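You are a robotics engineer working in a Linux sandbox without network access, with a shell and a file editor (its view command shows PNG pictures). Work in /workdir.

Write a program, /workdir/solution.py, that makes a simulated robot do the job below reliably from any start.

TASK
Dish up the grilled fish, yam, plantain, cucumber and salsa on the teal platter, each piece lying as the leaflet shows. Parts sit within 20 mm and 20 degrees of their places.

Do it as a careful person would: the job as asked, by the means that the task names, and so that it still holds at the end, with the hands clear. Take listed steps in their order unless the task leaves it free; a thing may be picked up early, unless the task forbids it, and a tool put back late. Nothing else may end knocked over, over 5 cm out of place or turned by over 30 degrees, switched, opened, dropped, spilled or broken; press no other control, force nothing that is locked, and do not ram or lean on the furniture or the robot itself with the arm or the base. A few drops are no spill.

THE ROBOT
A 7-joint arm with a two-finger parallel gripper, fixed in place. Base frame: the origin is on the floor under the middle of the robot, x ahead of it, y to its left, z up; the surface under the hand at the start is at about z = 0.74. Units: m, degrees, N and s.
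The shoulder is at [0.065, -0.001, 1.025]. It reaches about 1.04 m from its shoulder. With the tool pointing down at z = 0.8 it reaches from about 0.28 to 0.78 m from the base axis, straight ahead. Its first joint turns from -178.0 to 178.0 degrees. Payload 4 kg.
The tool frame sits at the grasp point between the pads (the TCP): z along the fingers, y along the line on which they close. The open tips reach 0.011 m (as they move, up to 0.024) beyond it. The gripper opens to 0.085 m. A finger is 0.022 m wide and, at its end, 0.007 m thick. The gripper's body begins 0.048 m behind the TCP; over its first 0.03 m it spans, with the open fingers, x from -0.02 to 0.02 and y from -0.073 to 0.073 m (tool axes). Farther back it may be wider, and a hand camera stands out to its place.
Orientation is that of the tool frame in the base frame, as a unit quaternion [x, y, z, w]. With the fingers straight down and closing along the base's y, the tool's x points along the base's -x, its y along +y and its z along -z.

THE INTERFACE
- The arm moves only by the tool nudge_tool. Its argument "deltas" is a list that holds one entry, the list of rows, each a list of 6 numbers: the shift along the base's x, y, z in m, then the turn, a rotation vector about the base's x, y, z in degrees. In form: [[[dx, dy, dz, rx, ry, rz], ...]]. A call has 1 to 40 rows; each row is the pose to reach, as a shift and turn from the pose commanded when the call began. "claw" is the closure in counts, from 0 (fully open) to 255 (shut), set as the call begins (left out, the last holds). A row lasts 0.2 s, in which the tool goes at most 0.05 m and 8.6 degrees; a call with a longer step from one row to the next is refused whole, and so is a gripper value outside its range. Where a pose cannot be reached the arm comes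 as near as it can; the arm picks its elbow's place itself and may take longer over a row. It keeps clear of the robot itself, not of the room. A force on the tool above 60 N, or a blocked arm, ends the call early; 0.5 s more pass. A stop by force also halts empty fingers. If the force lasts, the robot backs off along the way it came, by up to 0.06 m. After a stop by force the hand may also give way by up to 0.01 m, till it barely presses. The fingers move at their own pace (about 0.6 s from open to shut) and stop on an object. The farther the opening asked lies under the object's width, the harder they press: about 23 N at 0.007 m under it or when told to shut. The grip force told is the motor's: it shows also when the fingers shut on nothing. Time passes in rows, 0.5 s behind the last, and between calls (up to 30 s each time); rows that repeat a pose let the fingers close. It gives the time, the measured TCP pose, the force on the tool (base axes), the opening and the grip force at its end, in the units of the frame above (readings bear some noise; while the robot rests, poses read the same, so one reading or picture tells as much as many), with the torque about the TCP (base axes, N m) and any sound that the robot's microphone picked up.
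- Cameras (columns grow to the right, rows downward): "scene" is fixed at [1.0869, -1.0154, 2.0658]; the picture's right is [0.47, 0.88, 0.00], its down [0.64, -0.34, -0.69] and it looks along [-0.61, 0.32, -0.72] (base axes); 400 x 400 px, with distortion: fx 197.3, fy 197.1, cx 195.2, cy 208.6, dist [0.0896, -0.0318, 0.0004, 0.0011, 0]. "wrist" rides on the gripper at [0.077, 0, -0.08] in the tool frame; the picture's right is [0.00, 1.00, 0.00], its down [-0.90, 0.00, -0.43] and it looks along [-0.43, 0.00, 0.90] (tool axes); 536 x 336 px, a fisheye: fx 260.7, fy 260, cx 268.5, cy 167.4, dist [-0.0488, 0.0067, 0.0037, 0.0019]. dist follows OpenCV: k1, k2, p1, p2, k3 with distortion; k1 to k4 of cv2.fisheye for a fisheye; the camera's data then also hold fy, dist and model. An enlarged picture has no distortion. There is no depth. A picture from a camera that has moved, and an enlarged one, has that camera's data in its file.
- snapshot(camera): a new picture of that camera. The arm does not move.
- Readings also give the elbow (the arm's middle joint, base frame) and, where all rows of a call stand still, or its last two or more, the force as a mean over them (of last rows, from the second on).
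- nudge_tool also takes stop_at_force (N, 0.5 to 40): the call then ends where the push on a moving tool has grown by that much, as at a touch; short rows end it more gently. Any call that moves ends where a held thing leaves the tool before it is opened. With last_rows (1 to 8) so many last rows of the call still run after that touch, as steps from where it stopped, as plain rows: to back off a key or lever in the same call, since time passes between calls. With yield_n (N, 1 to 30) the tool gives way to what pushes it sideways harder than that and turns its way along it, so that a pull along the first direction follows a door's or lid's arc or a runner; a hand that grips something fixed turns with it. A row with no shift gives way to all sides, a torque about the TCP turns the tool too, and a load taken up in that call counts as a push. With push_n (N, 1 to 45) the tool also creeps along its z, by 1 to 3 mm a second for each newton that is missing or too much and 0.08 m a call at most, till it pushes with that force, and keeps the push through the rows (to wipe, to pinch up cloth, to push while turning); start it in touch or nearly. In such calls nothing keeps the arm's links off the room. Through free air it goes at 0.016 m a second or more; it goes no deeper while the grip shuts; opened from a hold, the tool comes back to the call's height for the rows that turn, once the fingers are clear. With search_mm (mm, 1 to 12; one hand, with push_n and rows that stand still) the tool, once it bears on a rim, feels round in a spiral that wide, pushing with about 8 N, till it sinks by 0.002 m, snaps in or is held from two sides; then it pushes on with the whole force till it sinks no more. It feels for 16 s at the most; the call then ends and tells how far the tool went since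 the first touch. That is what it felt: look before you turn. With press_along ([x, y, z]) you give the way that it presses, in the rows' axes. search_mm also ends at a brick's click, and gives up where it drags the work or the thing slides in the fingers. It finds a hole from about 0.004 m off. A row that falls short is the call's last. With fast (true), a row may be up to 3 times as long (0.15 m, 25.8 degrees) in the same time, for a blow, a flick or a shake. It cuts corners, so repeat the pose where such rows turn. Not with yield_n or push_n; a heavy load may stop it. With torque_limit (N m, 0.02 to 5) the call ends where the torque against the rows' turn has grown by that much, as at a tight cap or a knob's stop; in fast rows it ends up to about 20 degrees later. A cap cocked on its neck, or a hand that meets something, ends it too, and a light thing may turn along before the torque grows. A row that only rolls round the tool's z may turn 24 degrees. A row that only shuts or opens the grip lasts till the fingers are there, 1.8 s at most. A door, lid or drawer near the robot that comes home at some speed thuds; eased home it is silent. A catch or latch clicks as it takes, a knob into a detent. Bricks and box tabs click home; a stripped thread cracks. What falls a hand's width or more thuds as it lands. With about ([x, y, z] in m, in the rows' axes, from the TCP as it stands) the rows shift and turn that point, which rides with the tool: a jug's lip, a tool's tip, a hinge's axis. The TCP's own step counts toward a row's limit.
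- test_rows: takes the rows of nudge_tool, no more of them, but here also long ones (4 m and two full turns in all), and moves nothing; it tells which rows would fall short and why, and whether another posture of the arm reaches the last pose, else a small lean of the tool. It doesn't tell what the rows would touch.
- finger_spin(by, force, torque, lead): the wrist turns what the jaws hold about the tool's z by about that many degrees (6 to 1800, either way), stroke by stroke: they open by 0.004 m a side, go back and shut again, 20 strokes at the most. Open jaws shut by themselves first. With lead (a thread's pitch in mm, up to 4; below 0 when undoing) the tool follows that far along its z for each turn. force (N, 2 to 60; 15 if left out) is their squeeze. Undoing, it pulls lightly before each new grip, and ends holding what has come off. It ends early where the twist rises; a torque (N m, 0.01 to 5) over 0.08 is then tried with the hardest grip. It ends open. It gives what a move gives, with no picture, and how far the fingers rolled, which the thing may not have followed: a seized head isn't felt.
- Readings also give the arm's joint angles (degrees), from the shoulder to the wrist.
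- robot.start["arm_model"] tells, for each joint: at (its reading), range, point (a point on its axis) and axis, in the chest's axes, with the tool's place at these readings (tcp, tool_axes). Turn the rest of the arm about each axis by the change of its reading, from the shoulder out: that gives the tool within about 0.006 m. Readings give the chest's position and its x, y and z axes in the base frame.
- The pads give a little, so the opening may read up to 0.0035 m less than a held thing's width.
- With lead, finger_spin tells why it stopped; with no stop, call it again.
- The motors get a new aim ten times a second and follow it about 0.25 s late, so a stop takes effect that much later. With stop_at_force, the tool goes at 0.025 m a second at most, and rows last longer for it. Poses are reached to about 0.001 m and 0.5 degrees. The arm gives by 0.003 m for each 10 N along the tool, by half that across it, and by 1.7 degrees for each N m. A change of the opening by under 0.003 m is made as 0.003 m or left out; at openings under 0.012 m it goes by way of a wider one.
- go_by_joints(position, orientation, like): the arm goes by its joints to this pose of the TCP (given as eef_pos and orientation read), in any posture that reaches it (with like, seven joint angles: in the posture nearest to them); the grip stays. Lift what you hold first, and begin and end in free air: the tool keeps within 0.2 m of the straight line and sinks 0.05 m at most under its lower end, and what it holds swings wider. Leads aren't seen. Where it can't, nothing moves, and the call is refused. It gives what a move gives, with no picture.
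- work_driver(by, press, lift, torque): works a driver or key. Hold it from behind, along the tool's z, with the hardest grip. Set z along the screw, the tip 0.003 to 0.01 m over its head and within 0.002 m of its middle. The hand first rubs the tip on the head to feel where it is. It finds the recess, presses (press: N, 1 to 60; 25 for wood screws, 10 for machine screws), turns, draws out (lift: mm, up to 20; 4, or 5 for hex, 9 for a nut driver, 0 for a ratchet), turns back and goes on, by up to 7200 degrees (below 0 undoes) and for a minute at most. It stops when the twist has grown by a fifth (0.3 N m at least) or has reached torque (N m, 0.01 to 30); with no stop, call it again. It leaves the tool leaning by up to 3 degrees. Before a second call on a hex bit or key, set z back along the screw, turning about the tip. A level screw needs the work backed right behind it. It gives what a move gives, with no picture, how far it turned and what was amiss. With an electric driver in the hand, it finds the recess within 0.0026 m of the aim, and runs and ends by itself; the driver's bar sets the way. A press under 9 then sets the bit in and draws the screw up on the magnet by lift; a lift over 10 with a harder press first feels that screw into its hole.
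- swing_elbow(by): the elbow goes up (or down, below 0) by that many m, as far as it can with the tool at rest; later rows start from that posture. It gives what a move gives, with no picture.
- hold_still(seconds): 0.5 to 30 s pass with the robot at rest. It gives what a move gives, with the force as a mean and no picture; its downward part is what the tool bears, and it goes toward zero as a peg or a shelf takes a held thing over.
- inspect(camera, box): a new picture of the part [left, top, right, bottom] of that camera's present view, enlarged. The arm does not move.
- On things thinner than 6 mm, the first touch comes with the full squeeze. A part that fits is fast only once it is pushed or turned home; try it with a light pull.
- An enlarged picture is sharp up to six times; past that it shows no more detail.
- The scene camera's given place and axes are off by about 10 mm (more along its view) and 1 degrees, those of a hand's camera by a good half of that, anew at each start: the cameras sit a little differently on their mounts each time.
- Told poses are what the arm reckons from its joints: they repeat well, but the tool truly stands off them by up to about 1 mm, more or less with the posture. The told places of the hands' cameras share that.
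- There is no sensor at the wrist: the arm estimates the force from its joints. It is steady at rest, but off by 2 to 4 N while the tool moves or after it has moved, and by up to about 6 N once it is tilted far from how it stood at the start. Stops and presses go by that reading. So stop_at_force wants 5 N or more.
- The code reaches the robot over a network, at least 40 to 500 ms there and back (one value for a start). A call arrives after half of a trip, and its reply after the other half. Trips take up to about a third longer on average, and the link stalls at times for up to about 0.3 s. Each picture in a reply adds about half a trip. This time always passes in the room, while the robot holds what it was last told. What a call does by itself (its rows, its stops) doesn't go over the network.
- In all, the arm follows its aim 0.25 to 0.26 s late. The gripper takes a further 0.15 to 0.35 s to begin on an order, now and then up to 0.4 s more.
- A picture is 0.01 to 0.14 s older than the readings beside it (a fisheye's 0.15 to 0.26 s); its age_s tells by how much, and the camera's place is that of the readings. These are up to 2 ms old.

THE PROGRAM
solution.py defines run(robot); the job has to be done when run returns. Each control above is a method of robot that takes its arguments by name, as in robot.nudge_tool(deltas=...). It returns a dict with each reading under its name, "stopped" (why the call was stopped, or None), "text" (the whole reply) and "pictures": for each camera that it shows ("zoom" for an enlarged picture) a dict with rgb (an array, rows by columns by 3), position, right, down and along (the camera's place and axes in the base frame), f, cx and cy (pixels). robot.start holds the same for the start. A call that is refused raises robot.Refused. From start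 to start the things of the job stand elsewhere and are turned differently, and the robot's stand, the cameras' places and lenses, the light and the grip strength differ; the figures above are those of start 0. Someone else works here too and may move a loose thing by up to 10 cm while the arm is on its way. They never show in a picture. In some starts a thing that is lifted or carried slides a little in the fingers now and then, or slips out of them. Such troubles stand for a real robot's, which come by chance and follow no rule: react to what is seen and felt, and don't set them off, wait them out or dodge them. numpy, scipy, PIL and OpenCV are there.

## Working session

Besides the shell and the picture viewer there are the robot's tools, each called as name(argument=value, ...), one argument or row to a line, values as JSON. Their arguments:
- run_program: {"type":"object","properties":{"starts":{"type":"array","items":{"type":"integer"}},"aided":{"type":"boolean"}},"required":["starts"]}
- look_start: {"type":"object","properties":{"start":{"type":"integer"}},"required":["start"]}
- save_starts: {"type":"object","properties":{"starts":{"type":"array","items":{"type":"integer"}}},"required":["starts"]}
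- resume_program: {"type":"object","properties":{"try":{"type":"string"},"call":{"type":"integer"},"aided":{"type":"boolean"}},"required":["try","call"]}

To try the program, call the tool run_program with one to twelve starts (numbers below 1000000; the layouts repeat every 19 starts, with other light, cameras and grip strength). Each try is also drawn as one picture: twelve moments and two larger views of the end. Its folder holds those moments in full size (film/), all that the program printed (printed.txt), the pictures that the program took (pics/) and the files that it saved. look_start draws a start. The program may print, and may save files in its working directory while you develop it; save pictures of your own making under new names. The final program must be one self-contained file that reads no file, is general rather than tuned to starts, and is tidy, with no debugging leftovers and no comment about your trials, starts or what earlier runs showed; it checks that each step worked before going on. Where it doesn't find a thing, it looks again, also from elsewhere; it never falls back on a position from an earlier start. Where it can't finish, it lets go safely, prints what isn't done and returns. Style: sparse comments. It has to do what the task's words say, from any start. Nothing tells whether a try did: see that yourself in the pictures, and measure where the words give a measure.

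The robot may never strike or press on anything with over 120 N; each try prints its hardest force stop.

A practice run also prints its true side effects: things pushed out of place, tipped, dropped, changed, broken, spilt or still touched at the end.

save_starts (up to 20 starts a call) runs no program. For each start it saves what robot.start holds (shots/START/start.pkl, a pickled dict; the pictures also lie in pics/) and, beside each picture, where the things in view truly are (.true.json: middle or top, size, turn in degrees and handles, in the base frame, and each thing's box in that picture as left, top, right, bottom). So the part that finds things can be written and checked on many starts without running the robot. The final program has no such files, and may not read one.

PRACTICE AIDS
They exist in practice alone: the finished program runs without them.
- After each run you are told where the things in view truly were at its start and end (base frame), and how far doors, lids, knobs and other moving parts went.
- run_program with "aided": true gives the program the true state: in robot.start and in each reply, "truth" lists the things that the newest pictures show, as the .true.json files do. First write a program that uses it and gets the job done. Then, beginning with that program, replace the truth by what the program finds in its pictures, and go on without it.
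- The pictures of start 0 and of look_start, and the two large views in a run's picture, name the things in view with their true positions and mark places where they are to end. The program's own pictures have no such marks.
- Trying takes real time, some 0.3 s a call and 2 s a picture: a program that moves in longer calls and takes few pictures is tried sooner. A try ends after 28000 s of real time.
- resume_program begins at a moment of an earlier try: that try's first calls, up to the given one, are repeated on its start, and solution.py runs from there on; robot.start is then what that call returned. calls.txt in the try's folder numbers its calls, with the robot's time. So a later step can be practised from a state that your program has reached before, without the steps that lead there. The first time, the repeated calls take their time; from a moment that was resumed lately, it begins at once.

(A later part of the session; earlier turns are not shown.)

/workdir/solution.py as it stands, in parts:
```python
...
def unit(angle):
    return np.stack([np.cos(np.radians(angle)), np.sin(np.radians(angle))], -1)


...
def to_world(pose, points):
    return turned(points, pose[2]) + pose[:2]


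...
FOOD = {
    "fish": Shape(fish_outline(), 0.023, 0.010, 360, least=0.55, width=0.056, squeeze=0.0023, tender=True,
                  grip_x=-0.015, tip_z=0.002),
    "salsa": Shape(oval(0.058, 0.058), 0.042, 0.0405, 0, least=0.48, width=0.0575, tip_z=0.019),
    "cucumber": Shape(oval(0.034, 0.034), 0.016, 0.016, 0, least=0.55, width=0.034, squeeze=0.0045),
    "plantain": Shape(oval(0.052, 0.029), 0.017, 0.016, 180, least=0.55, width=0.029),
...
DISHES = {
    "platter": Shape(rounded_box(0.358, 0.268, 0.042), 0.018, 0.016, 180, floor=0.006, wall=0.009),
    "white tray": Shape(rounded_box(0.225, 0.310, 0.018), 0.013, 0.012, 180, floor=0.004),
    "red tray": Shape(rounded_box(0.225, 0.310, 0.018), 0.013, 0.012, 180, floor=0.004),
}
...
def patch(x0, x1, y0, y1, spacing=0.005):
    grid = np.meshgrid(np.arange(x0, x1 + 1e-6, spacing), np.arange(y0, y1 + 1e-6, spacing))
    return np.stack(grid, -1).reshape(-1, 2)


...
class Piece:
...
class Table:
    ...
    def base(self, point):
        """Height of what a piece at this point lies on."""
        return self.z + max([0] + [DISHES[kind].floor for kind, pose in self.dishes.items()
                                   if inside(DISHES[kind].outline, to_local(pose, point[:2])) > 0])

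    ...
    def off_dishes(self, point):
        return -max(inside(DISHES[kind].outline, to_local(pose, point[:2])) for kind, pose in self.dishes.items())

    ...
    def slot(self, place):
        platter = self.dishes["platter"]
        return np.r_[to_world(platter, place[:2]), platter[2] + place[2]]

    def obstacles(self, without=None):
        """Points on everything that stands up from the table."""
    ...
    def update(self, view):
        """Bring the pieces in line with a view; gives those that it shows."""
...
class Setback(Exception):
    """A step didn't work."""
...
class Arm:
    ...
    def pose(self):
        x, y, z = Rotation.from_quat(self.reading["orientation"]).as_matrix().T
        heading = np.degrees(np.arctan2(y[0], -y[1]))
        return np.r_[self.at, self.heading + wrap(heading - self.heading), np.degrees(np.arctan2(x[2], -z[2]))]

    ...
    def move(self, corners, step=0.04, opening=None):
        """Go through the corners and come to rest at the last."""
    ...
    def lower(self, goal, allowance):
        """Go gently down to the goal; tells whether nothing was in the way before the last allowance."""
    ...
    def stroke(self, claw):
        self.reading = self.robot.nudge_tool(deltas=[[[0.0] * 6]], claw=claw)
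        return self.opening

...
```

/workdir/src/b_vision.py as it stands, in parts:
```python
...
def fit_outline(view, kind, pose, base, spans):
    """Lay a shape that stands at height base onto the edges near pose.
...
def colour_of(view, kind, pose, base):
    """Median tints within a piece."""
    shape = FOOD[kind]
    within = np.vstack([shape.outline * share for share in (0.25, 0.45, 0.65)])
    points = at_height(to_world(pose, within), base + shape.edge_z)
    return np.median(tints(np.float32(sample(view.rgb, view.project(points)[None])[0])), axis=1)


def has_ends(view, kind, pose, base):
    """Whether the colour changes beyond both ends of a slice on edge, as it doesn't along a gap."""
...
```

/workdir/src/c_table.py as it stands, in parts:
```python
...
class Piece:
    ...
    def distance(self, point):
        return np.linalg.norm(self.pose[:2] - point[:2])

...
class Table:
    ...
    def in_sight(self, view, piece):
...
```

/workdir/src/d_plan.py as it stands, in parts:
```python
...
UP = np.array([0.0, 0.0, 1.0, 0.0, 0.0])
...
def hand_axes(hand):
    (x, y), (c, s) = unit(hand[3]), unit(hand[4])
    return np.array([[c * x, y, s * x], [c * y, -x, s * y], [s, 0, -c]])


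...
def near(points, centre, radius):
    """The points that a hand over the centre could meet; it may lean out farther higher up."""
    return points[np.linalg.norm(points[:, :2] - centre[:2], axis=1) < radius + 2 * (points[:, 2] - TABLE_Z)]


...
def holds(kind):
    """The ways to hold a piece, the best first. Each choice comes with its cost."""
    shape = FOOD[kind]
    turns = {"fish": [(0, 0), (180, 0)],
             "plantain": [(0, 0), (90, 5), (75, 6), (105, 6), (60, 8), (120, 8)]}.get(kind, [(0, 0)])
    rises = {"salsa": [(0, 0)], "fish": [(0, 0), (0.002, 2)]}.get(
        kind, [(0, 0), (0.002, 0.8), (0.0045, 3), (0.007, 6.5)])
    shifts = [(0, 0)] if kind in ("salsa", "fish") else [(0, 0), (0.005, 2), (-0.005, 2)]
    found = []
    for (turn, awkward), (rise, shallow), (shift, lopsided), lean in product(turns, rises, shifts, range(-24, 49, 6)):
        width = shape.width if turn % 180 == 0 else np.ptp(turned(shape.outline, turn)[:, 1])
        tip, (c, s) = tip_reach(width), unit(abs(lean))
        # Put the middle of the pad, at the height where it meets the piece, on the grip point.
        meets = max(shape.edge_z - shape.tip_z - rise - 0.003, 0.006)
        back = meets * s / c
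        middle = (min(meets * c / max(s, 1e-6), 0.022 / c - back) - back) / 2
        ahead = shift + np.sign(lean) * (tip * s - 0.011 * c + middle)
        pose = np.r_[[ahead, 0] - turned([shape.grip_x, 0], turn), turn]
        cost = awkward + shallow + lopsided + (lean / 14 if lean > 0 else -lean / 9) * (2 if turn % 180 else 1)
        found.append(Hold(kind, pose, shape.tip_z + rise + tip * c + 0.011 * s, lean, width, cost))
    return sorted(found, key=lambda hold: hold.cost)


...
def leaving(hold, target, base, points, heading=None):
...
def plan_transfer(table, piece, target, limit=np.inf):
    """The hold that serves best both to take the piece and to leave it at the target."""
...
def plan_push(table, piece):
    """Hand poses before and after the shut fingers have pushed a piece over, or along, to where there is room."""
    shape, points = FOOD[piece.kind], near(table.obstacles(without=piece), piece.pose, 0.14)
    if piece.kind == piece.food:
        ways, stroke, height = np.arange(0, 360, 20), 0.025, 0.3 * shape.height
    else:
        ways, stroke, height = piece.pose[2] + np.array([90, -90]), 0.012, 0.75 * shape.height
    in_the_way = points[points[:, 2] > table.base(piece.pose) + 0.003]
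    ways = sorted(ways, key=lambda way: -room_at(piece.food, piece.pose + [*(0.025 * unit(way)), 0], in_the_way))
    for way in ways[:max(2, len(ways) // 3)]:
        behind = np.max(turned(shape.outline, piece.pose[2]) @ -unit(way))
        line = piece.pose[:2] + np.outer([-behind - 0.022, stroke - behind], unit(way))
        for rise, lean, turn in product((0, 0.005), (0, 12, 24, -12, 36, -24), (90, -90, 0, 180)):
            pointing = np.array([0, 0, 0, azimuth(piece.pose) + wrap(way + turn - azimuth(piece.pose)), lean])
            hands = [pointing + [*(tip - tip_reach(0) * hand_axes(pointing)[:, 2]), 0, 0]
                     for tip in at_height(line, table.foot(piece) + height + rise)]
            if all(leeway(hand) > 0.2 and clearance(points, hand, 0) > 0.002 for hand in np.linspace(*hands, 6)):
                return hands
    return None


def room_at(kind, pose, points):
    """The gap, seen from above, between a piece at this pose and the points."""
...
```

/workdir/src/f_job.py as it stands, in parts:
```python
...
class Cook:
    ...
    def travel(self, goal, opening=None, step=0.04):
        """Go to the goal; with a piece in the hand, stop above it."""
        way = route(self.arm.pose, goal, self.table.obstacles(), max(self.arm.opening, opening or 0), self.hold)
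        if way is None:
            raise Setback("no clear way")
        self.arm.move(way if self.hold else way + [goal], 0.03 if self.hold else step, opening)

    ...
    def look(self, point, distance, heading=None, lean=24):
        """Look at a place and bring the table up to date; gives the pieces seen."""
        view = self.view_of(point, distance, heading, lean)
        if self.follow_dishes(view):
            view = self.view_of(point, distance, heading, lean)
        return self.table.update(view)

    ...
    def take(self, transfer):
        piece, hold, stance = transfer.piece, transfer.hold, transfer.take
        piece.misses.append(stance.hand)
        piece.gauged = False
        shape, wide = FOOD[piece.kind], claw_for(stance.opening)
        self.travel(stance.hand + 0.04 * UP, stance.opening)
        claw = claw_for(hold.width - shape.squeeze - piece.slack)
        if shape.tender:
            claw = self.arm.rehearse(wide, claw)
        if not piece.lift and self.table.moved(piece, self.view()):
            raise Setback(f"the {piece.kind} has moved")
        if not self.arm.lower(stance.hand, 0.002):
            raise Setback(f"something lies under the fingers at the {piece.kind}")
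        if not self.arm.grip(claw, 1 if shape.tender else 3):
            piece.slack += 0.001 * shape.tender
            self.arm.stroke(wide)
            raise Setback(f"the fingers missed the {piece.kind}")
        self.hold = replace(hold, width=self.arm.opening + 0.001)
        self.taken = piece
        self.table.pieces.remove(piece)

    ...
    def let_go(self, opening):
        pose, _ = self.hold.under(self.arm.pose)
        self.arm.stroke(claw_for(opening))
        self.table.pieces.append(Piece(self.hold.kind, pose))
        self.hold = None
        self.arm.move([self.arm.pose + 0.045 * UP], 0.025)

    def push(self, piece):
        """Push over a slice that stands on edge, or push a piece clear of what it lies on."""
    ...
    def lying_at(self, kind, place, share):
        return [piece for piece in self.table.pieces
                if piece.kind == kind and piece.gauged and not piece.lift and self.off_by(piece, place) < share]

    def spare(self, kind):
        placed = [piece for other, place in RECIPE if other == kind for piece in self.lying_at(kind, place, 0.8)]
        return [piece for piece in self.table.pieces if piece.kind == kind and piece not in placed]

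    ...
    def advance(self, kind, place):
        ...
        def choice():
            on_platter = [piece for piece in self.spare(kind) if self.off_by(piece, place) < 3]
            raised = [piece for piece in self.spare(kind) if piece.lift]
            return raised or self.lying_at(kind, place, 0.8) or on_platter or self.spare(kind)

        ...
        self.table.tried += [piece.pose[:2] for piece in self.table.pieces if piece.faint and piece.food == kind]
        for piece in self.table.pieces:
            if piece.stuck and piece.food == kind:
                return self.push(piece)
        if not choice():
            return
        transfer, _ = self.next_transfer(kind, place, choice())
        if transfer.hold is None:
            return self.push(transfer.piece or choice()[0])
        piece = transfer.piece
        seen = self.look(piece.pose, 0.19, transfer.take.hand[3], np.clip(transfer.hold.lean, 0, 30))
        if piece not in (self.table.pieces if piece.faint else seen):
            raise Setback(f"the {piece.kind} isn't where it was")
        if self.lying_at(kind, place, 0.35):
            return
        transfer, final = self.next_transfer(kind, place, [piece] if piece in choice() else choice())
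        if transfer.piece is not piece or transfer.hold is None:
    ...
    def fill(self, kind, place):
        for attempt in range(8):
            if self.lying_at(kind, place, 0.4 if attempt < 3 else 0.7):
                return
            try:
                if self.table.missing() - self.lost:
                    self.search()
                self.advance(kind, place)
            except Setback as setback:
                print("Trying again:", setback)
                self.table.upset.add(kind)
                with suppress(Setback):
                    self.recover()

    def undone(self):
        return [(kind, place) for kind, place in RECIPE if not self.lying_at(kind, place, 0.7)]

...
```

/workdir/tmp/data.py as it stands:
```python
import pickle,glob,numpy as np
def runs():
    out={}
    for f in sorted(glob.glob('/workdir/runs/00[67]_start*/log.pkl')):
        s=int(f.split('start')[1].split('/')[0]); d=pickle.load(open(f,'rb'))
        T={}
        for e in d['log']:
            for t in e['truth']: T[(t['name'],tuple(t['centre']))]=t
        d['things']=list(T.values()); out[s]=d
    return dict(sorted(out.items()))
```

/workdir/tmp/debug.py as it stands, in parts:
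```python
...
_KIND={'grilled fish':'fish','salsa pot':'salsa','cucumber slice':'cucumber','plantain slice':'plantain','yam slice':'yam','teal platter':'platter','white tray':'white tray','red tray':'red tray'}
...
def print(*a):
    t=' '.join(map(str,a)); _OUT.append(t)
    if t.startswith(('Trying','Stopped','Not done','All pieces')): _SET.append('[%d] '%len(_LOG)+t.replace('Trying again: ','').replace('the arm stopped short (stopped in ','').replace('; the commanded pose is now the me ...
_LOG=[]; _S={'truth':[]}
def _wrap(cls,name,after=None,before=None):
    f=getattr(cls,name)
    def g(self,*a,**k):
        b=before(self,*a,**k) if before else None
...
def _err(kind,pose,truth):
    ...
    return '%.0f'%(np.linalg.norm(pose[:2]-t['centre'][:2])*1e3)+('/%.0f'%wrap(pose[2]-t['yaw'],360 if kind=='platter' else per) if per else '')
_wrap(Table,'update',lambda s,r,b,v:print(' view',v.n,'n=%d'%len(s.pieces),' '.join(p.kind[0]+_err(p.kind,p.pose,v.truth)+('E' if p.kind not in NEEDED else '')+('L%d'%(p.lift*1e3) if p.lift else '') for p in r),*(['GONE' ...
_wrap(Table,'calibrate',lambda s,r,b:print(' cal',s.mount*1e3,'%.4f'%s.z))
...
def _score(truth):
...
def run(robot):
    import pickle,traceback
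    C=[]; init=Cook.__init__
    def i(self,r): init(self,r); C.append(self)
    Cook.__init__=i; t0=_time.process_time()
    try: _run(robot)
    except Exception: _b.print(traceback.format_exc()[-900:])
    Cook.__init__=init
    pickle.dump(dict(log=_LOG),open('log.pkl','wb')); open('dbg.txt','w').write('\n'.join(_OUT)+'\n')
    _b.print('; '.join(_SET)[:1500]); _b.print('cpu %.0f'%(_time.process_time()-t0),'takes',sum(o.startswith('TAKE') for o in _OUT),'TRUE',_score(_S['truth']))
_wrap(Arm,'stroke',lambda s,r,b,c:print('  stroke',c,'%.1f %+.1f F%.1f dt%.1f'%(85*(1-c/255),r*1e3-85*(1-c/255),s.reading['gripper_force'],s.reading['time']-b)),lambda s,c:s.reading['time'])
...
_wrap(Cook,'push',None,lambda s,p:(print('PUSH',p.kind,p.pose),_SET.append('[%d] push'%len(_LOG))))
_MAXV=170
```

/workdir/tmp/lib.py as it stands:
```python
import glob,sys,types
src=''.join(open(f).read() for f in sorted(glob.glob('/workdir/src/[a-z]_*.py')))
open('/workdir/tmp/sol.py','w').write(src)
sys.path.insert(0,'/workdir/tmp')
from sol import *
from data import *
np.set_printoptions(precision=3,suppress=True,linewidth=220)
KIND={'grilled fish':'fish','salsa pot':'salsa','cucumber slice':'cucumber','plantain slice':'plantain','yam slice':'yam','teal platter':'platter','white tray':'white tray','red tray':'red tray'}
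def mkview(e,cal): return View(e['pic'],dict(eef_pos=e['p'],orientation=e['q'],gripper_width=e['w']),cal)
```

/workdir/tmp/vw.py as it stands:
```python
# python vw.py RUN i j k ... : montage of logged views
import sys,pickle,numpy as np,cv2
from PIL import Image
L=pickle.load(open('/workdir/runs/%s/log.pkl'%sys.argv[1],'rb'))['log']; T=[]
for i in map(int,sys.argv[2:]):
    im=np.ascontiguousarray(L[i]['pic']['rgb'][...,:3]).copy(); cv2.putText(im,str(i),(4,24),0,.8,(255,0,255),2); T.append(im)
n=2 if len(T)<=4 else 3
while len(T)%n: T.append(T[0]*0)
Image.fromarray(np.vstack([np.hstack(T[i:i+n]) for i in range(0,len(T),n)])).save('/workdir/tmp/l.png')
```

```bash
cd /workdir; python - <<'E'
p='src/d_plan.py'; s=open(p).read()
s=s.replace('''    ways = sorted(ways, key=lambda way: -room_at(piece.food, piece.pose + [*(0.025 * unit(way)), 0], in_the_way))
    for way in ways[:max(2, len(ways) // 3)]:
''','''    ends = {way: piece.pose + [*(0.025 * unit(way)), 0] for way in ways}
    inward = [way for way in ways if table.off_dishes(ends[way]) < max(table.off_dishes(piece.pose), 0) + 0.008]
    for way in sorted(inward, key=lambda way: -room_at(piece.food, ends[way], in_the_way))[:6]:
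''')
open(p,'w').write(s)
p='src/f_job.py'; s=open(p).read()
s=s.replace('''            self.arm.stroke(wide)
            raise Setback(f"the fingers missed''','''            self.arm.stroke(wide)
            if piece.faint:
                self.table.pieces.remove(piece)
            raise Setback(f"the fingers missed''')
s=s.replace("self.table.upset.add(kind)","self.table.upset.add(self.hold.kind if self.hold else kind)")
s=s.replace("for attempt in range(8):","for attempt in range(12):").replace("0.4 if attempt < 3 else 0.7","0.4 if attempt < 5 else 0.6").replace("self.lying_at(kind, place, 0.7)","self.lying_at(kind, place, 0.6)")
s=s.replace("return self.push(transfer.piece or choice()[0])","return self.push(choice()[0])")
open(p,'w').write(s)
p='tmp/debug.py'; s=open(p).read()
s=s.replace("_score(_S['truth']))","_score(sum((e['truth'] or [] for e in _LOG[::-1][:2]),[])))")
s=s.replace("+('L%d'%(p.lift*1e3) if p.lift else '')","+('L%d'%(p.lift*1e3) if p.lift else '')+('m%.2f'%p.merit if p.faint else '')")
s=s.replace("_MAXV=170","""def _tri(s,r,b,p):
    T=[t for t in _S['truth'] if _KIND.get(t['name'])==p.food]; t=min(T,key=lambda t:p.distance(np.array(t['centre']))) if T else None
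    print(' tri',p.kind,r,len(p.sightings),'lift %.1f'%(p.lift*1e3),_err(p.kind,p.pose,_S['truth']),t and 'true lift %.1f T%d'%((t['centre'][2]-s.base(p.pose)-FOOD[p.food].height/2)*1e3,t.get('tilt',0)))
_wrap(Table,'triangulate',_tri)
_MAXV=170""")
open(p,'w').write(s)
E
cat > tmp/edge.py <<'E'

# ---- practice only: stand slices on edge
_MAXV=220; _did=set(); _adv=Cook.advance; _holds=holds
def _edge_adv(self,kind,place):
    global holds
    if kind in ('fish','salsa') or kind in _did: return _adv(self,kind,place)
    _did.add(kind); t=self.table; rng=np.random.default_rng(int(self.arm.reading['time']*10))
    holds=lambda k:[h for h in _holds(k) if h.lean==-24 and h.pose[2]==(90 if k=='plantain' else 0)]
    tr=min((plan_transfer(t,p,t.slot(place)) for p in self.spare(kind)),key=lambda x:x.cost); holds=_holds
    if tr.hold is None: print('Trying no edge'); return _adv(self,kind,place)
    self.look(tr.piece.pose,.19); holds=lambda k:[h for h in _holds(k) if h.lean==-24 and h.pose[2]==(90 if k=='plantain' else 0)]
    tr=plan_transfer(t,tr.piece,t.slot(place)); holds=_holds
    if tr.hold is None: print('Trying no edge'); return _adv(self,kind,place)
    self.take(tr); h=self.hold; shape=FOOD[kind]
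    ax=hand_axes(np.array([0,0,0,0,-24.])); c=np.r_[h.pose[:2],shape.height/2-h.depth]@ax; c=hand_axes(np.array([0,0,0,0,58.]))@c
    self.hold=replace(h,lean=58,pose=np.r_[c[:2],h.pose[2]],depth=shape.width/2-c[2])
    pts=t.obstacles(); spots=[]
    for dk,dp in t.dishes.items():
        l,w=DISHES[dk].outline.max(0)-.035
        for q in patch(-l,l,-w,w,.02):
            sp=np.r_[to_world(dp,q),rng.uniform(0,360)]
            if room_at('yam',sp,near(pts,sp,.1))>.015: spots.append(sp)
    rng.shuffle(spots)
    for sp in spots:
        st=leaving(self.hold,sp,t.base(sp),near(pts,sp,.09))
        if st.hand is not None and st.cost<4: break
    self.arm.move([self.arm.pose+.09*UP]); self.travel(st.hand); self.arm.lower(st.hand-.001*UP,.004); self.let_go(st.opening+.006)
    t.pieces.pop(); T=[x for x in self.robot.snapshot(camera='wrist')['truth'] if _KIND.get(x['name'])==kind]
    x=min(T,key=lambda x:np.linalg.norm(sp[:2]-x['centre'][:2])) if T else dict(tilt=-1)
    raise Setback('EDGE %s T%d'%(kind[0],x['tilt']))
Cook.advance=_edge_adv
E
cat > tmp/build.sh <<'E'
#!/bin/sh
cd /workdir; cat src/[a-z]_*.py > solution.py
[ "$1" = final ] || cat tmp/debug.py >> solution.py
[ -n "$1" ] && [ "$1" != final ] && cat tmp/$1.py >> solution.py
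python -m pyflakes solution.py 2>/dev/null; python -c "import solution"; rm -rf __pycache__; wc -l solution.py
E
cat > tmp/replay.py <<'E'
# python replay.py RUN i j : run Table.update on logged views i..j, from the logged state at i
from lib import *
import pickle,sys,time
L=pickle.load(open('/workdir/runs/%s/log.pkl'%sys.argv[1],'rb'))['log']; i,j=map(int,sys.argv[2:4]); e=L[i]
t=Table(e['z'],e['mount'],e['dishes'],e['leaflet'],[Piece(k,p,l) for k,p,l in e['pieces']],e['upset'])
def err(p,truth):
    T=[x for x in truth if KIND.get(x['name'])==p.food]
    return '%.0f'%min(p.distance(np.array(x['centre']))*1e3 for x in T) if T else '?'
for n in range(i,j+1):
    e=L[n]; t0=time.time(); b=list(t.pieces); r=t.update(mkview(e,t.mount))
    print(n,'%.1fs'%(time.time()-t0),len(t.pieces),' '.join(p.kind[0]+err(p,e['truth'])+'E'*(p.kind!=p.food)+('L%d'%(p.lift*1e3) if p.lift else '')+('m%.2f'%p.merit if p.faint else '') for p in r),'GONE',[p.kind for p in b if p not in t.pieces])
E
cd tmp; python replay.py 045_start16 39 48; cd ..; tmp/build.sh edge
```

```text
39 2.9s 14 c2 p1 f2 p2 y2 p1Em0.19 GONE []
40 2.3s 14 p2 p2 p2 f3 f2 p1Em0.25 GONE []
41 1.5s 14 c2 p2 p1 p2 f3 f2 p1 GONE ['plantain on edge']
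42 0.9s 14 f2 y3 y4 GONE []
43 1.0s 14 c2 p3 y2 y4 GONE []
44 0.9s 14 y2 y3 GONE []
45 0.9s 14 c2 y2 y3 GONE []
46 0.8s 14 y2 y4 GONE []
47 1.0s 14 c2 y3 y3 GONE []
48 0.8s 14 y2 y5 GONE []
1580 solution.py
```

run_program(
  starts=[0,1,3],
  aided=true,
)

```text
start 0: the program ran to its end; ended at 1902 s after 738 calls; force stops 0; side effects: none; picture: runs/047_start0/film.png
truly, at the start (base frame, m): teal platter middle [0.437, 0.373, 0.749], turned -46.0 degrees; grilled fish middle [0.754, 0.236, 0.755], turned -45.0 degrees; grilled fish middle [0.697, 0.179, 0.755], turned -45.0 degrees; yam slice middle [0.287, 0.7, 0.753], turned 42.0 degrees; yam slice middle [0.351, 0.663, 0.753], turned -137.0 degrees; yam slice middle [0.315, 0.865, 0.749], turned -11.0 degrees; plantain slice middle [0.148, 0.642, 0.752], turned 45.0 degrees; plantain slice middle [0.192, 0.598, 0.752], turned 45.0 degrees; plantain slice middle [0.236, 0.554, 0.752], turned 45.0 degrees; plantain slice middle [0.091, 0.573, 0.752], turned -101.0 degrees; plantain slice middle [0.172, 0.521, 0.752], turned -45.0 degrees; cucumber slice middle [0.638, 0.048, 0.752], turned -45.0 degrees; salsa pot middle [0.576, 0.109, 0.765], turned -104.0 degrees; white tray middle [0.218, 0.624, 0.746], turned -45.0 degrees
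truly, at the end (base frame, m): teal platter middle [0.437, 0.373, 0.749], turned -46.0 degrees; grilled fish middle [0.365, 0.39, 0.757], turned -46.0 degrees; grilled fish middle [0.42, 0.443, 0.757], turned -46.0 degrees; yam slice middle [0.287, 0.7, 0.753], turned 42.0 degrees; yam slice middle [0.351, 0.663, 0.753], turned -137.0 degrees; yam slice middle [0.315, 0.865, 0.749], turned -11.0 degrees; yam slice middle [0.309, 0.609, 0.753], turned 47.0 degrees; plantain slice middle [0.408, 0.263, 0.754], turned -174.0 degrees; plantain slice middle [0.664, 0.241, 0.758], turned -2.0 degrees; cucumber slice middle [0.516, 0.357, 0.754], turned 53.0 degrees; salsa pot middle [0.513, 0.291, 0.767], turned -100.0 degrees; red tray middle [0.68, 0.161, 0.746], turned -45.0 degrees; orange napkin middle [0.983, 0.31, 0.759], its own corners [[1.001, 0.379, 0.758], [1.11, 0.317, 0.761], [1.053, 0.212, 0.741], [0.854, 0.33, 0.741]], 38% lying open
k.dish_up()
    ~~~~~~~~~~~~^^
  File "solution.py", line 1441, in dish_up
    self.fill(kind, place)
    ~~~~~~~~~^^^^^^^^^^^^^
  File "solution.py", line 1427, in fill
    self.search()
    ~~~~~~~~~~~^^
  File "solution.py", line 1483, in g
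    r=f(self,*a,**k)
  File "solution.py", line 1236, in search
    self.look(place, distance, azimuth(place) + turn, lean)
    ~~~~~~~~~^^^^^^^^^^^^^^^^^^^^^^^^^^^^^^^^^^^^^^^^^^^^^^
  File "solution.py", line 1143, in look
    view = self.view_of(point, distance, heading, lean)
  File "solution.py", line 1139, in view_of
    return self.view_from(hand)
           ~~~~~~~~~~~~~~^^^^^^
  File "solution.py", line 1132, in view_from
    return self.view()
           ~~~~~~~~~^^
  File "solution.py", line 1488, in _view
    if len(_LOG)>_MAXV: raise RuntimeError('too long')
                        ^^^^^^^^^^^^^^^^^^^^^^^^^^^^^^
RuntimeError: too long

[11] row 21: held thing left tool; [28] EDGE c T90; [30] push; [32] push; [46] EDGE p T90; [48] push; [49] plantain on edge isn't where it was; [51] push; [52] plantain on edge isn't where it was; [54] push; [55] plantain on edge isn't where it was; [57] push; [58] plantain on edge isn't where it was; [60] push; [61] plantain on edge isn't where it was; [63] push; [64] plantain on edge isn't where it was; [66] push; [67] plantain on edge isn't where it was; [69] push; [70] plantain on edge isn't where it was; [78] fingers missed plantain; [85] fingers missed plantain; [91] fingers missed plantain; [95] fingers missed plantain; [100] fingers missed plantain; [106] fingers missed plantain; [107] search; [124] fingers missed plantain; [131] fingers missed plantain; [136] fingers missed plantain; [138] search; [152] fingers missed plantain; [160] fingers missed plantain; [161] search; [171] plantain isn't where it was; [174] fingers missed plantain; [184] search; [197] fingers missed plantain; [201] fingers missed plantain; [206] search; [212] search; [218] search
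cpu 433 takes 26 TRUE f3/0 f7/0 s2 c1 c2T180 p2/-1 p3/0 p2/1 p3/0 p59/0 y154 y224 y295 y366

start 1: the program ran to its end; ended at 2858 s after 1394 calls; force stops 0; side effects: none; picture: runs/047_start1/film.png
truly, at the start (base frame, m): teal platter middle [0.43, 0.302, 0.749], turned -37.0 degrees; grilled fish middle [0.719, 0.13, 0.755], turned -45.0 degrees; grilled fish middle [0.662, 0.073, 0.755], turned -45.0 degrees; yam slice middle [0.221, 0.583, 0.753], turned -82.0 degrees; yam slice middle [0.398, 0.651, 0.749], turned -119.0 degrees; yam slice middle [0.121, 0.676, 0.749], turned -125.0 degrees; yam slice middle [0.261, 0.507, 0.753], turned -31.0 degrees; plantain slice middle [0.113, 0.536, 0.752], turned 45.0 degrees; plantain slice middle [0.17, 0.498, 0.752], turned -42.0 degrees; plantain slice middle [0.201, 0.448, 0.752], turned 45.0 degrees; plantain slice middle [0.077, 0.46, 0.752], turned -125.0 degrees; plantain slice middle [0.136, 0.415, 0.752], turned -45.0 degrees; cucumber slice middle [0.646, -0.014, 0.752], turned -45.0 degrees; cucumber slice middle [0.615, -0.061, 0.752], turned 97.0 degrees; salsa pot middle [0.537, -0.009, 0.765], turned -22.0 degrees; fish platter leaflet middle [0.676, 0.461, 0.873], turned -46.0 degrees
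truly, at the end (base frame, m): teal platter middle [0.43, 0.302, 0.749], turned -37.0 degrees; grilled fish middle [0.358, 0.309, 0.757], turned -37.0 degrees; grilled fish middle [0.404, 0.371, 0.757], turned -38.0 degrees; yam slice middle [0.221, 0.583, 0.753], turned -82.0 degrees; yam slice middle [0.398, 0.651, 0.749], turned -119.0 degrees; yam slice middle [0.121, 0.676, 0.749], turned -125.0 degrees; yam slice middle [0.19, 0.52, 0.768], turned 14.0 degrees; plantain slice middle [0.113, 0.536, 0.752], turned 45.0 degrees; plantain slice middle [0.373, 0.227, 0.754], turned -165.0 degrees; plantain slice middle [0.42, 0.192, 0.754], turned 15.0 degrees; plantain slice middle [0.278, 0.297, 0.754], turned -166.0 degrees; plantain slice middle [0.712, 0.045, 0.758], turned -122.0 degrees; cucumber slice middle [0.51, 0.3, 0.754], turned 19.0 degrees; cucumber slice middle [0.453, 0.226, 0.754], turned 101.0 degrees; salsa pot middle [0.518, 0.237, 0.767], turned -18.0 degrees; white tray middle [0.182, 0.518, 0.746], turned -45.0 degrees
[14] row 17: held thing left tool; [27] arm stopped short (out of reach); [41] EDGE p T90; [42] push; [43] plantain on edge isn't where it was; [51] plantain isn't where it was; [52] push; [53] plantain on edge isn't where it was; [57] plantain isn't where it was; [58] push; [59] plantain on edge isn't where it was; [63] plantain isn't where it was; [64] push; [65] plantain on edge isn't where it was; [69] plantain isn't where it was; [73] plantain isn't where it was; [74] push; [75] plantain on edge isn't where it was; [79] plantain isn't where it was; [83] plantain isn't where it was; [84] push; [85] plantain on edge isn't where it was; [89] plantain isn't where it was; [90] push; [91] plantain on edge isn't where it was; [95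] plantain isn't where it was; [101] fingers missed plantain; [104] fingers missed plantain; [110] arm stopped short (out of reach); [114] fingers missed plantain; [118] fingers missed plantain; [122] fingers missed plantain; [127] arm stopped short (out of reach); [127] search; [153] push; [154] plantain on edge isn't where it was; [157] push; [158] no way to push plantain; [164] push; [165] no way to push plantain; [166] push; [167] no way to push plantain; [168] push; [169] no way to push plantain; [170] push; [171] no way to push plantain; [172] push; [173] no way to push plantain; [174] push; [175] no way to push plantain; [176] push; [177] no way to push plantain; [178] push; [179] no way to push plantain; [180] push; [181] no way to push plantain
cpu 334 takes 18 TRUE f6/-1 f4/0 s2 c1 c2 p2/-1 p59/0 p0/0 p1/0 p60/0 y211 y261 y319 y381

start 3: the program ran to its end; ended at 2457 s after 900 calls; force stops 0; side effects: none; picture: runs/047_start3/film.png
truly, at the start (base frame, m): teal platter middle [0.402, 0.429, 0.749], turned -46.0 degrees; grilled fish middle [0.679, 0.237, 0.755], turned -47.0 degrees; grilled fish middle [0.621, 0.182, 0.755], turned -47.0 degrees; yam slice middle [0.19, 0.73, 0.753], turned -45.0 degrees; yam slice middle [0.279, 0.645, 0.753], turned -42.0 degrees; yam slice middle [0.141, 0.682, 0.753], turned -45.0 degrees; yam slice middle [0.102, 0.814, 0.749], turned -28.0 degrees; plantain slice middle [0.078, 0.642, 0.752], turned 45.0 degrees; plantain slice middle [0.122, 0.598, 0.752], turned 45.0 degrees; plantain slice middle [0.187, 0.538, 0.752], turned -168.0 degrees; plantain slice middle [0.045, 0.578, 0.752], turned -45.0 degrees; plantain slice middle [0.101, 0.521, 0.752], turned -45.0 degrees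; cucumber slice middle [0.557, 0.053, 0.752], turned -47.0 degrees; salsa pot middle [0.477, 0.129, 0.765], turned 78.0 degrees; white tray middle [0.147, 0.624, 0.746], turned -45.0 degrees; fish platter leaflet middle [0.573, 0.64, 0.873], turned -47.0 degrees
truly, at the end (base frame, m): teal platter middle [0.402, 0.429, 0.749], turned -46.0 degrees; grilled fish middle [0.332, 0.447, 0.757], turned -47.0 degrees; grilled fish middle [0.387, 0.501, 0.757], turned -46.0 degrees; yam slice middle [0.396, 0.571, 0.755], turned -70.0 degrees; yam slice middle [0.279, 0.645, 0.753], turned -42.0 degrees; yam slice middle [0.643, 0.179, 0.768], turned 111.0 degrees; yam slice middle [0.102, 0.814, 0.749], turned -28.0 degrees; plantain slice middle [0.614, 0.226, 0.758], turned 16.0 degrees; plantain slice middle [0.295, 0.405, 0.754], turned -173.0 degrees; plantain slice middle [0.334, 0.363, 0.754], turned 6.0 degrees; cucumber slice middle [0.482, 0.412, 0.754], turned -28.0 degrees; salsa pot middle [0.48, 0.349, 0.767], turned 82.0 degrees; fish platter leaflet middle [0.573, 0.64, 0.873], turned -47.0 degrees; white tray middle [0.147, 0.624, 0.746], turned -45.0 degrees
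 or kind in _did: return _adv(self,kind,place)
                                                        ~~~~^^^^^^^^^^^^^^^^^
  File "solution.py", line 1419, in advance
    self.look_below(self.arm.pose, 0.22)
    ~~~~~~~~~~~~~~~^^^^^^^^^^^^^^^^^^^^^
  File "solution.py", line 1323, in look_below
    self.look(hand, distance, hand[3], np.clip(hand[4], 12, 30))
    ~~~~~~~~~^^^^^^^^^^^^^^^^^^^^^^^^^^^^^^^^^^^^^^^^^^^^^^^^^^^
  File "solution.py", line 1143, in look
    view = self.view_of(point, distance, heading, lean)
  File "solution.py", line 1139, in view_of
    return self.view_from(hand)
           ~~~~~~~~~~~~~~^^^^^^
  File "solution.py", line 1132, in view_from
    return self.view()
           ~~~~~~~~~^^
  File "solution.py", line 1488, in _view
    if len(_LOG)>_MAXV: raise RuntimeError('too long')
                        ^^^^^^^^^^^^^^^^^^^^^^^^^^^^^^
RuntimeError: too long

[14] fish has moved; [27] EDGE c T90; [28] push; [42] EDGE p T90; [44] push; [46] push; [48] push; [50] push; [52] push; [54] push; [56] push; [58] push; [60] push; [62] push; [64] push; [66] push; [68] push; [88] push; [90] push; [95] plantain isn't where it was; [98] fingers missed plantain; [99] search; [110] fingers missed plantain; [113] fingers missed plantain; [114] search; [127] fingers missed plantain; [131] arm stopped short (out of reach); [134] plantain isn't where it was; [137] fingers missed plantain; [138] search; [149] arm stopped short (out of reach); [149] search; [163] fingers missed plantain; [168] arm stopped short (out of reach); [171] push; [172] no way to push plantain on edge; [178] fingers missed plantain; [180] arm stopped short (out of reach); [184] push; [185] plantain on edge isn't where it was; [186] push; [187] no way to push plantain on edge; [190] push;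 [191] plantain on edge isn't where it was; [194] push; [195] plantain on edge isn't where it was; [202] fingers missed plantain; [210] EDGE y T90; [211] search
cpu 439 takes 21 TRUE f6/0 f4/-1 s1 c2T180 c0 p61/1 p2/1 p1/0 p59/0 p1/1 y2 y71 y142 y213
```

```bash
cd /workdir; for r in 047_start0 047_start3; do echo == $r; n=$(grep -n "EDGE p" runs/$r/dbg.txt | head -1 | cut -d: -f1); tail -n +$n runs/$r/dbg.txt | grep -v "stroke\|dish " | cut -c1-170 | head -22; done; python tmp/vw.py 047_start0 29 30 32 46 48 50
```

```text
== 047_start0
Trying again: EDGE p T90
 view 47 n=14 c2 c1 s2 p2/1Em0.15
PUSH plantain on edge [ 0.663   0.2313 -5.2934]
 view 48 n=14 p4/-2 GONE plantain on edge[ 0.663   0.2313 -5.2934]
Trying again: the plantain on edge isn't where it was
 view 49 n=14 c2 f2/-0 p4/-2
 view 50 n=14 p2/1Em0.21 GONE plantain[ 0.6637  0.2367 -7.7129]
PUSH plantain on edge [ 0.6651  0.2315 -4.764 ]
 view 51 n=14 p4/-6 GONE plantain on edge[ 0.6651  0.2315 -4.764 ]
Trying again: the plantain on edge isn't where it was
 view 52 n=14 c2 f2/-0 p4/-6
 view 53 n=14 p2/1Em0.15 GONE plantain[  0.6631   0.2367 -11.5693]
PUSH plantain on edge [ 0.6655  0.2316 -4.764 ]
 view 54 n=14 p4/-7 GONE plantain on edge[ 0.6655  0.2316 -4.764 ]
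Trying again: the plantain on edge isn't where it was
 view 55 n=14 c2 f2/-0 p4/-7
 view 56 n=14 p2/2Em0.10 GONE plantain[  0.6637   0.2366 167.2037]
PUSH plantain on edge [ 0.6658  0.2316 -4.2347]
 view 57 n=14 p4/-6 GONE plantain on edge[ 0.6658  0.2316 -4.2347]
Trying again: the plantain on edge isn't where it was
 view 58 n=14 c2 f2/-0 p4/-6
 view 59 n=14 p2/1Em0.03 GONE plantain[  0.6631   0.237  167.7546]
== 047_start3
Trying again: EDGE p T90
 view 43 n=14 c1 c1 s1 p2/-1Em0.12
PUSH plantain on edge [ 0.6058  0.2467 16.0587]
 view 44 n=14 c2 p1/0Em0.24
 lower True [ 0.3422 -0.2959  0.3324] False
 view 45 n=14 c1 p1/-0Em0.29
PUSH plantain on edge [ 0.6112  0.2286 16.588 ]
 view 46 n=14 c2 p1/-0Em0.29
 lower True [ 0.2773  0.1047 -0.3676] False
 view 47 n=14 c2 p1/0Em0.29
PUSH plantain on edge [ 0.6163  0.2085 16.0587]
 view 48 n=14 p1/0Em0.29
 lower True [ 0.3346  0.4744 -0.3676] False
 view 49 n=14 c2 p0/-0Em0.22
PUSH plantain on edge [ 0.6109  0.2281 15.5293]
 view 50 n=14 c2 p0/0Em0.22
 lower True [0.3142 0.1798 0.4324] False
 view 51 n=14 c2 p1/0Em0.23
PUSH plantain on edge [ 0.6167  0.2084 16.0587]
 view 52 n=14 p1/1Em0.23
 lower True [-0.4271  0.4757 -0.5676] False
 view 53 n=14 c2 p0/0Em0.16
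```

View /workdir/tmp/l.png

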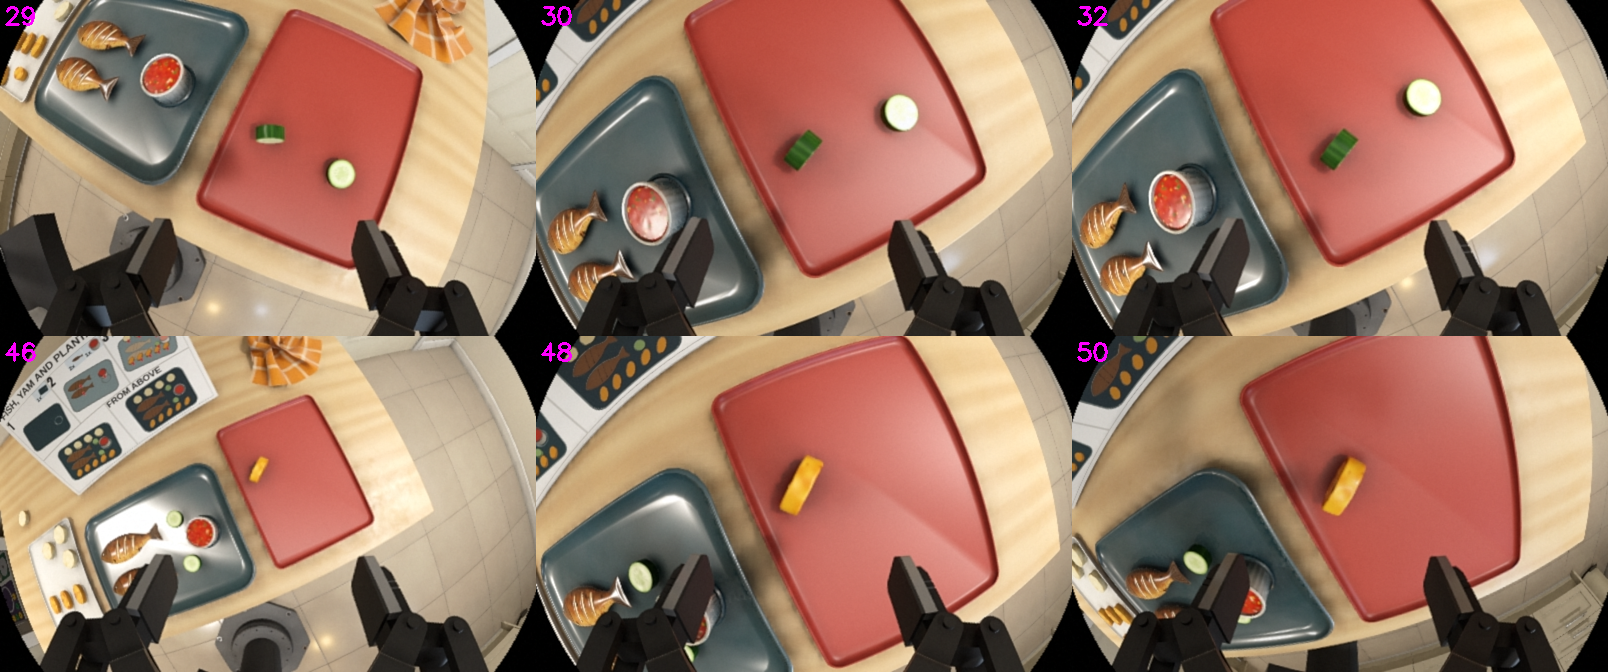

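```bash
cd /workdir; r=047_start3; n=$(grep -n "EDGE y" runs/$r/dbg.txt | head -1 | cut -d: -f1); tail -n +$n runs/$r/dbg.txt | grep -v "stroke\|dish " | cut -c1-170 | head -14; grep -n "EDGE\|out of reach\|SHORT" runs/047_start1/dbg.txt | cut -c1-220 | head -12; python tmp/vw.py 047_start3 210 211 212 213; cat > tmp/e1.py <<'E'
from lib import *
import pickle
L=pickle.load(open('/workdir/runs/047_start3/log.pkl','rb'))['log']
for n in range(210,len(L)):
    e=L[n]; v=mkview(e,e['mount']); t=Table(e['z'],e['mount'],e['dishes'],e['leaflet'])
    for x in e['truth']:
        if 'yam' in x['name'] and x.get('tilt',0)>60:
            k='yam on edge'; b=t.base(x['centre'])
            f=max((fit_outline(v,k,np.r_[x['centre'][:2],y],b,(0.008,0.003,0.001)) for y in range(0,180,20)),key=lambda f:f[1])
            print(n,t.in_sight(v,Piece(k,f[0])),f,colour_of(v,k,f[0],b),has_ends(v,k,f[0],b),'obl %.0f'%np.degrees(np.arctan2(np.linalg.norm(v.origin[:2]-f[0][:2]),v.origin[2]-b)))
E
cd tmp; python e1.py
```

```text
Trying again: EDGE y T90
 view 210 n=13 c1 p56/-86 s1 GONE plantain[  0.8007   0.2727 100.5926]
SEARCH {'yam': 1}
 view 211 n=13 c1 c1 s1 p56/-85
 view 212 n=13 c1 c1 p1/-1 p1/-3 f3/0 f2/0 s1 p2/-1 y1 p55/-66L16m-0.06 GONE plantain[  0.6486   0.1817 110.6343]
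 view 213 n=13 p2/-1 y1 y1 f3/0 y1
 view 214 n=13 c1 p55/-82L16 s1
 view 215 n=13 p54/-73L16
 elbow [93.7, 44.5, 61.4] [71.5, 32.4, 26.8]
 view 216 n=14 y15 p52/-64L16
 elbow [35.9, 57.3, 50.3] [24.7, 51.9, 19.7]
 view 217 n=13 p54/-81L16m-0.06 GONE yam[0.6577 0.1808 0.    ] plantain[  0.6282   0.1759 131.5693]
 view 218 n=13 y0 y2
TAKE t=2427 yam [0.1903 0.7301 0.    ] cost 1.4 hold [0.003 0.    0.   ] 12 0.9 hand [ 0.1897  0.7272  0.7729 80.     12.    ] open 0.0660
62: SHORT [  0.4285   0.2152   0.8054 -40.9435  24.1483] [  0.3432   0.3199   0.8048 -36.7616  24.    ] [78.6, 44.0, 46.5, 115.5, -13.5, 28.4, -71.5] stopped in row 17: the held thing left the tool; the commanded pose is
100: SHORT [ 0.6369 -0.009   0.8233 35.0672 -9.6869] [  0.6522  -0.0074   0.8151  50.     -24.    ] [-22.8, 85.1, -98.9, 62.0, -90.7, -109.8, 175.3] None
102: SHORT [ 0.6372 -0.0088  0.8237 34.9358 -9.6057] [  0.6522  -0.0074   0.8151  50.     -24.    ] [-22.7, 85.6, -100.0, 62.1, -89.7, -110.5, 175.2] None
104: SHORT [ 0.6364 -0.01    0.8236 34.9432 -9.8732] [  0.6522  -0.0074   0.8151  50.     -24.    ] [-22.7, 85.6, -99.9, 61.5, -90.0, -110.7, 175.5] None
106: SHORT [ 0.6359 -0.0107  0.8225 34.9432 -9.8732] [  0.6522  -0.0074   0.8151  50.     -24.    ] [-22.9, 85.7, -99.9, 61.8, -90.0, -110.6, 175.4] None
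107:Trying again: the arm stopped short (out of reach)
144:Trying again: EDGE p T90
293: SHORT [ 0.3133  0.3452  0.8404 -7.8284 12.0748] [  0.3072   0.3465   0.8374 -50.0834  12.    ] [99.2, 99.8, 129.0, 113.8, 95.4, -117.5, -175.0] None
295: SHORT [ 0.3132  0.3452  0.8405 -7.8293 11.9611] [  0.3072   0.3465   0.8374 -50.0834  12.    ] [99.2, 99.8, 128.9, 113.9, 95.4, -117.5, -175.0] None
297: SHORT [ 0.3132  0.3452  0.8405 -7.8293 11.9611] [  0.3072   0.3465   0.8374 -50.0834  12.    ] [99.2, 99.8, 128.9, 113.9, 95.4, -117.5, -175.0] None
299: SHORT [ 0.3132  0.3452  0.8405 -7.8293 11.9611] [  0.3072   0.3465   0.8374 -50.0834  12.    ] [99.2, 99.8, 128.9, 113.9, 95.4, -117.5, -175.0] None
300:Trying again: the arm stopped short (out of reach)
210 True (array([  0.647,   0.18 , 102.354]), np.float64(0.5610113056170569), np.float64(1.0)) [  0.071   0.204 248.5  ] True obl 11
211 True (array([  0.645,   0.18 , 111.177]), np.float64(0.5106191254284819), np.float64(1.0)) [  0.078   0.223 241.   ] True obl 17
212 True (array([  0.645,   0.181, 116.471]), np.float64(0.39712470843095227), np.float64(1.0)) [  0.129   0.314 211.   ] True obl 44
213 False (array([0.643, 0.179, 0.   ]), 0.0, np.float64(0.0)) [  0.163   0.315 222.5  ] True obl 62
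214 True (array([  0.644,   0.18 , 110.   ]), np.float64(0.5702685815718019), np.float64(1.0)) [  0.076   0.215 228.5  ] True obl 9
215 True (array([  0.644,   0.178, 111.176]), np.float64(0.8970021720605695), np.float64(1.0)) [  0.075   0.215 247.   ] True obl 3
216 True (array([  0.647,   0.186, 131.177]), np.float64(0.31862065845777526), np.float64(1.0)) [  0.095   0.299 194.   ] True obl 39
217 True (array([  0.64 ,   0.177, 118.824]), np.float64(0.559082510571743), np.float64(1.0)) [  0.098   0.266 220.5  ] True obl 25
218 False (array([0.643, 0.179, 0.   ]), 0.0, np.float64(0.0)) [0. 0. 0.] False obl 74
219 False (array([0.643, 0.179, 0.   ]), 0.0, np.float64(0.0)) [0. 0. 0.] False obl 78
```

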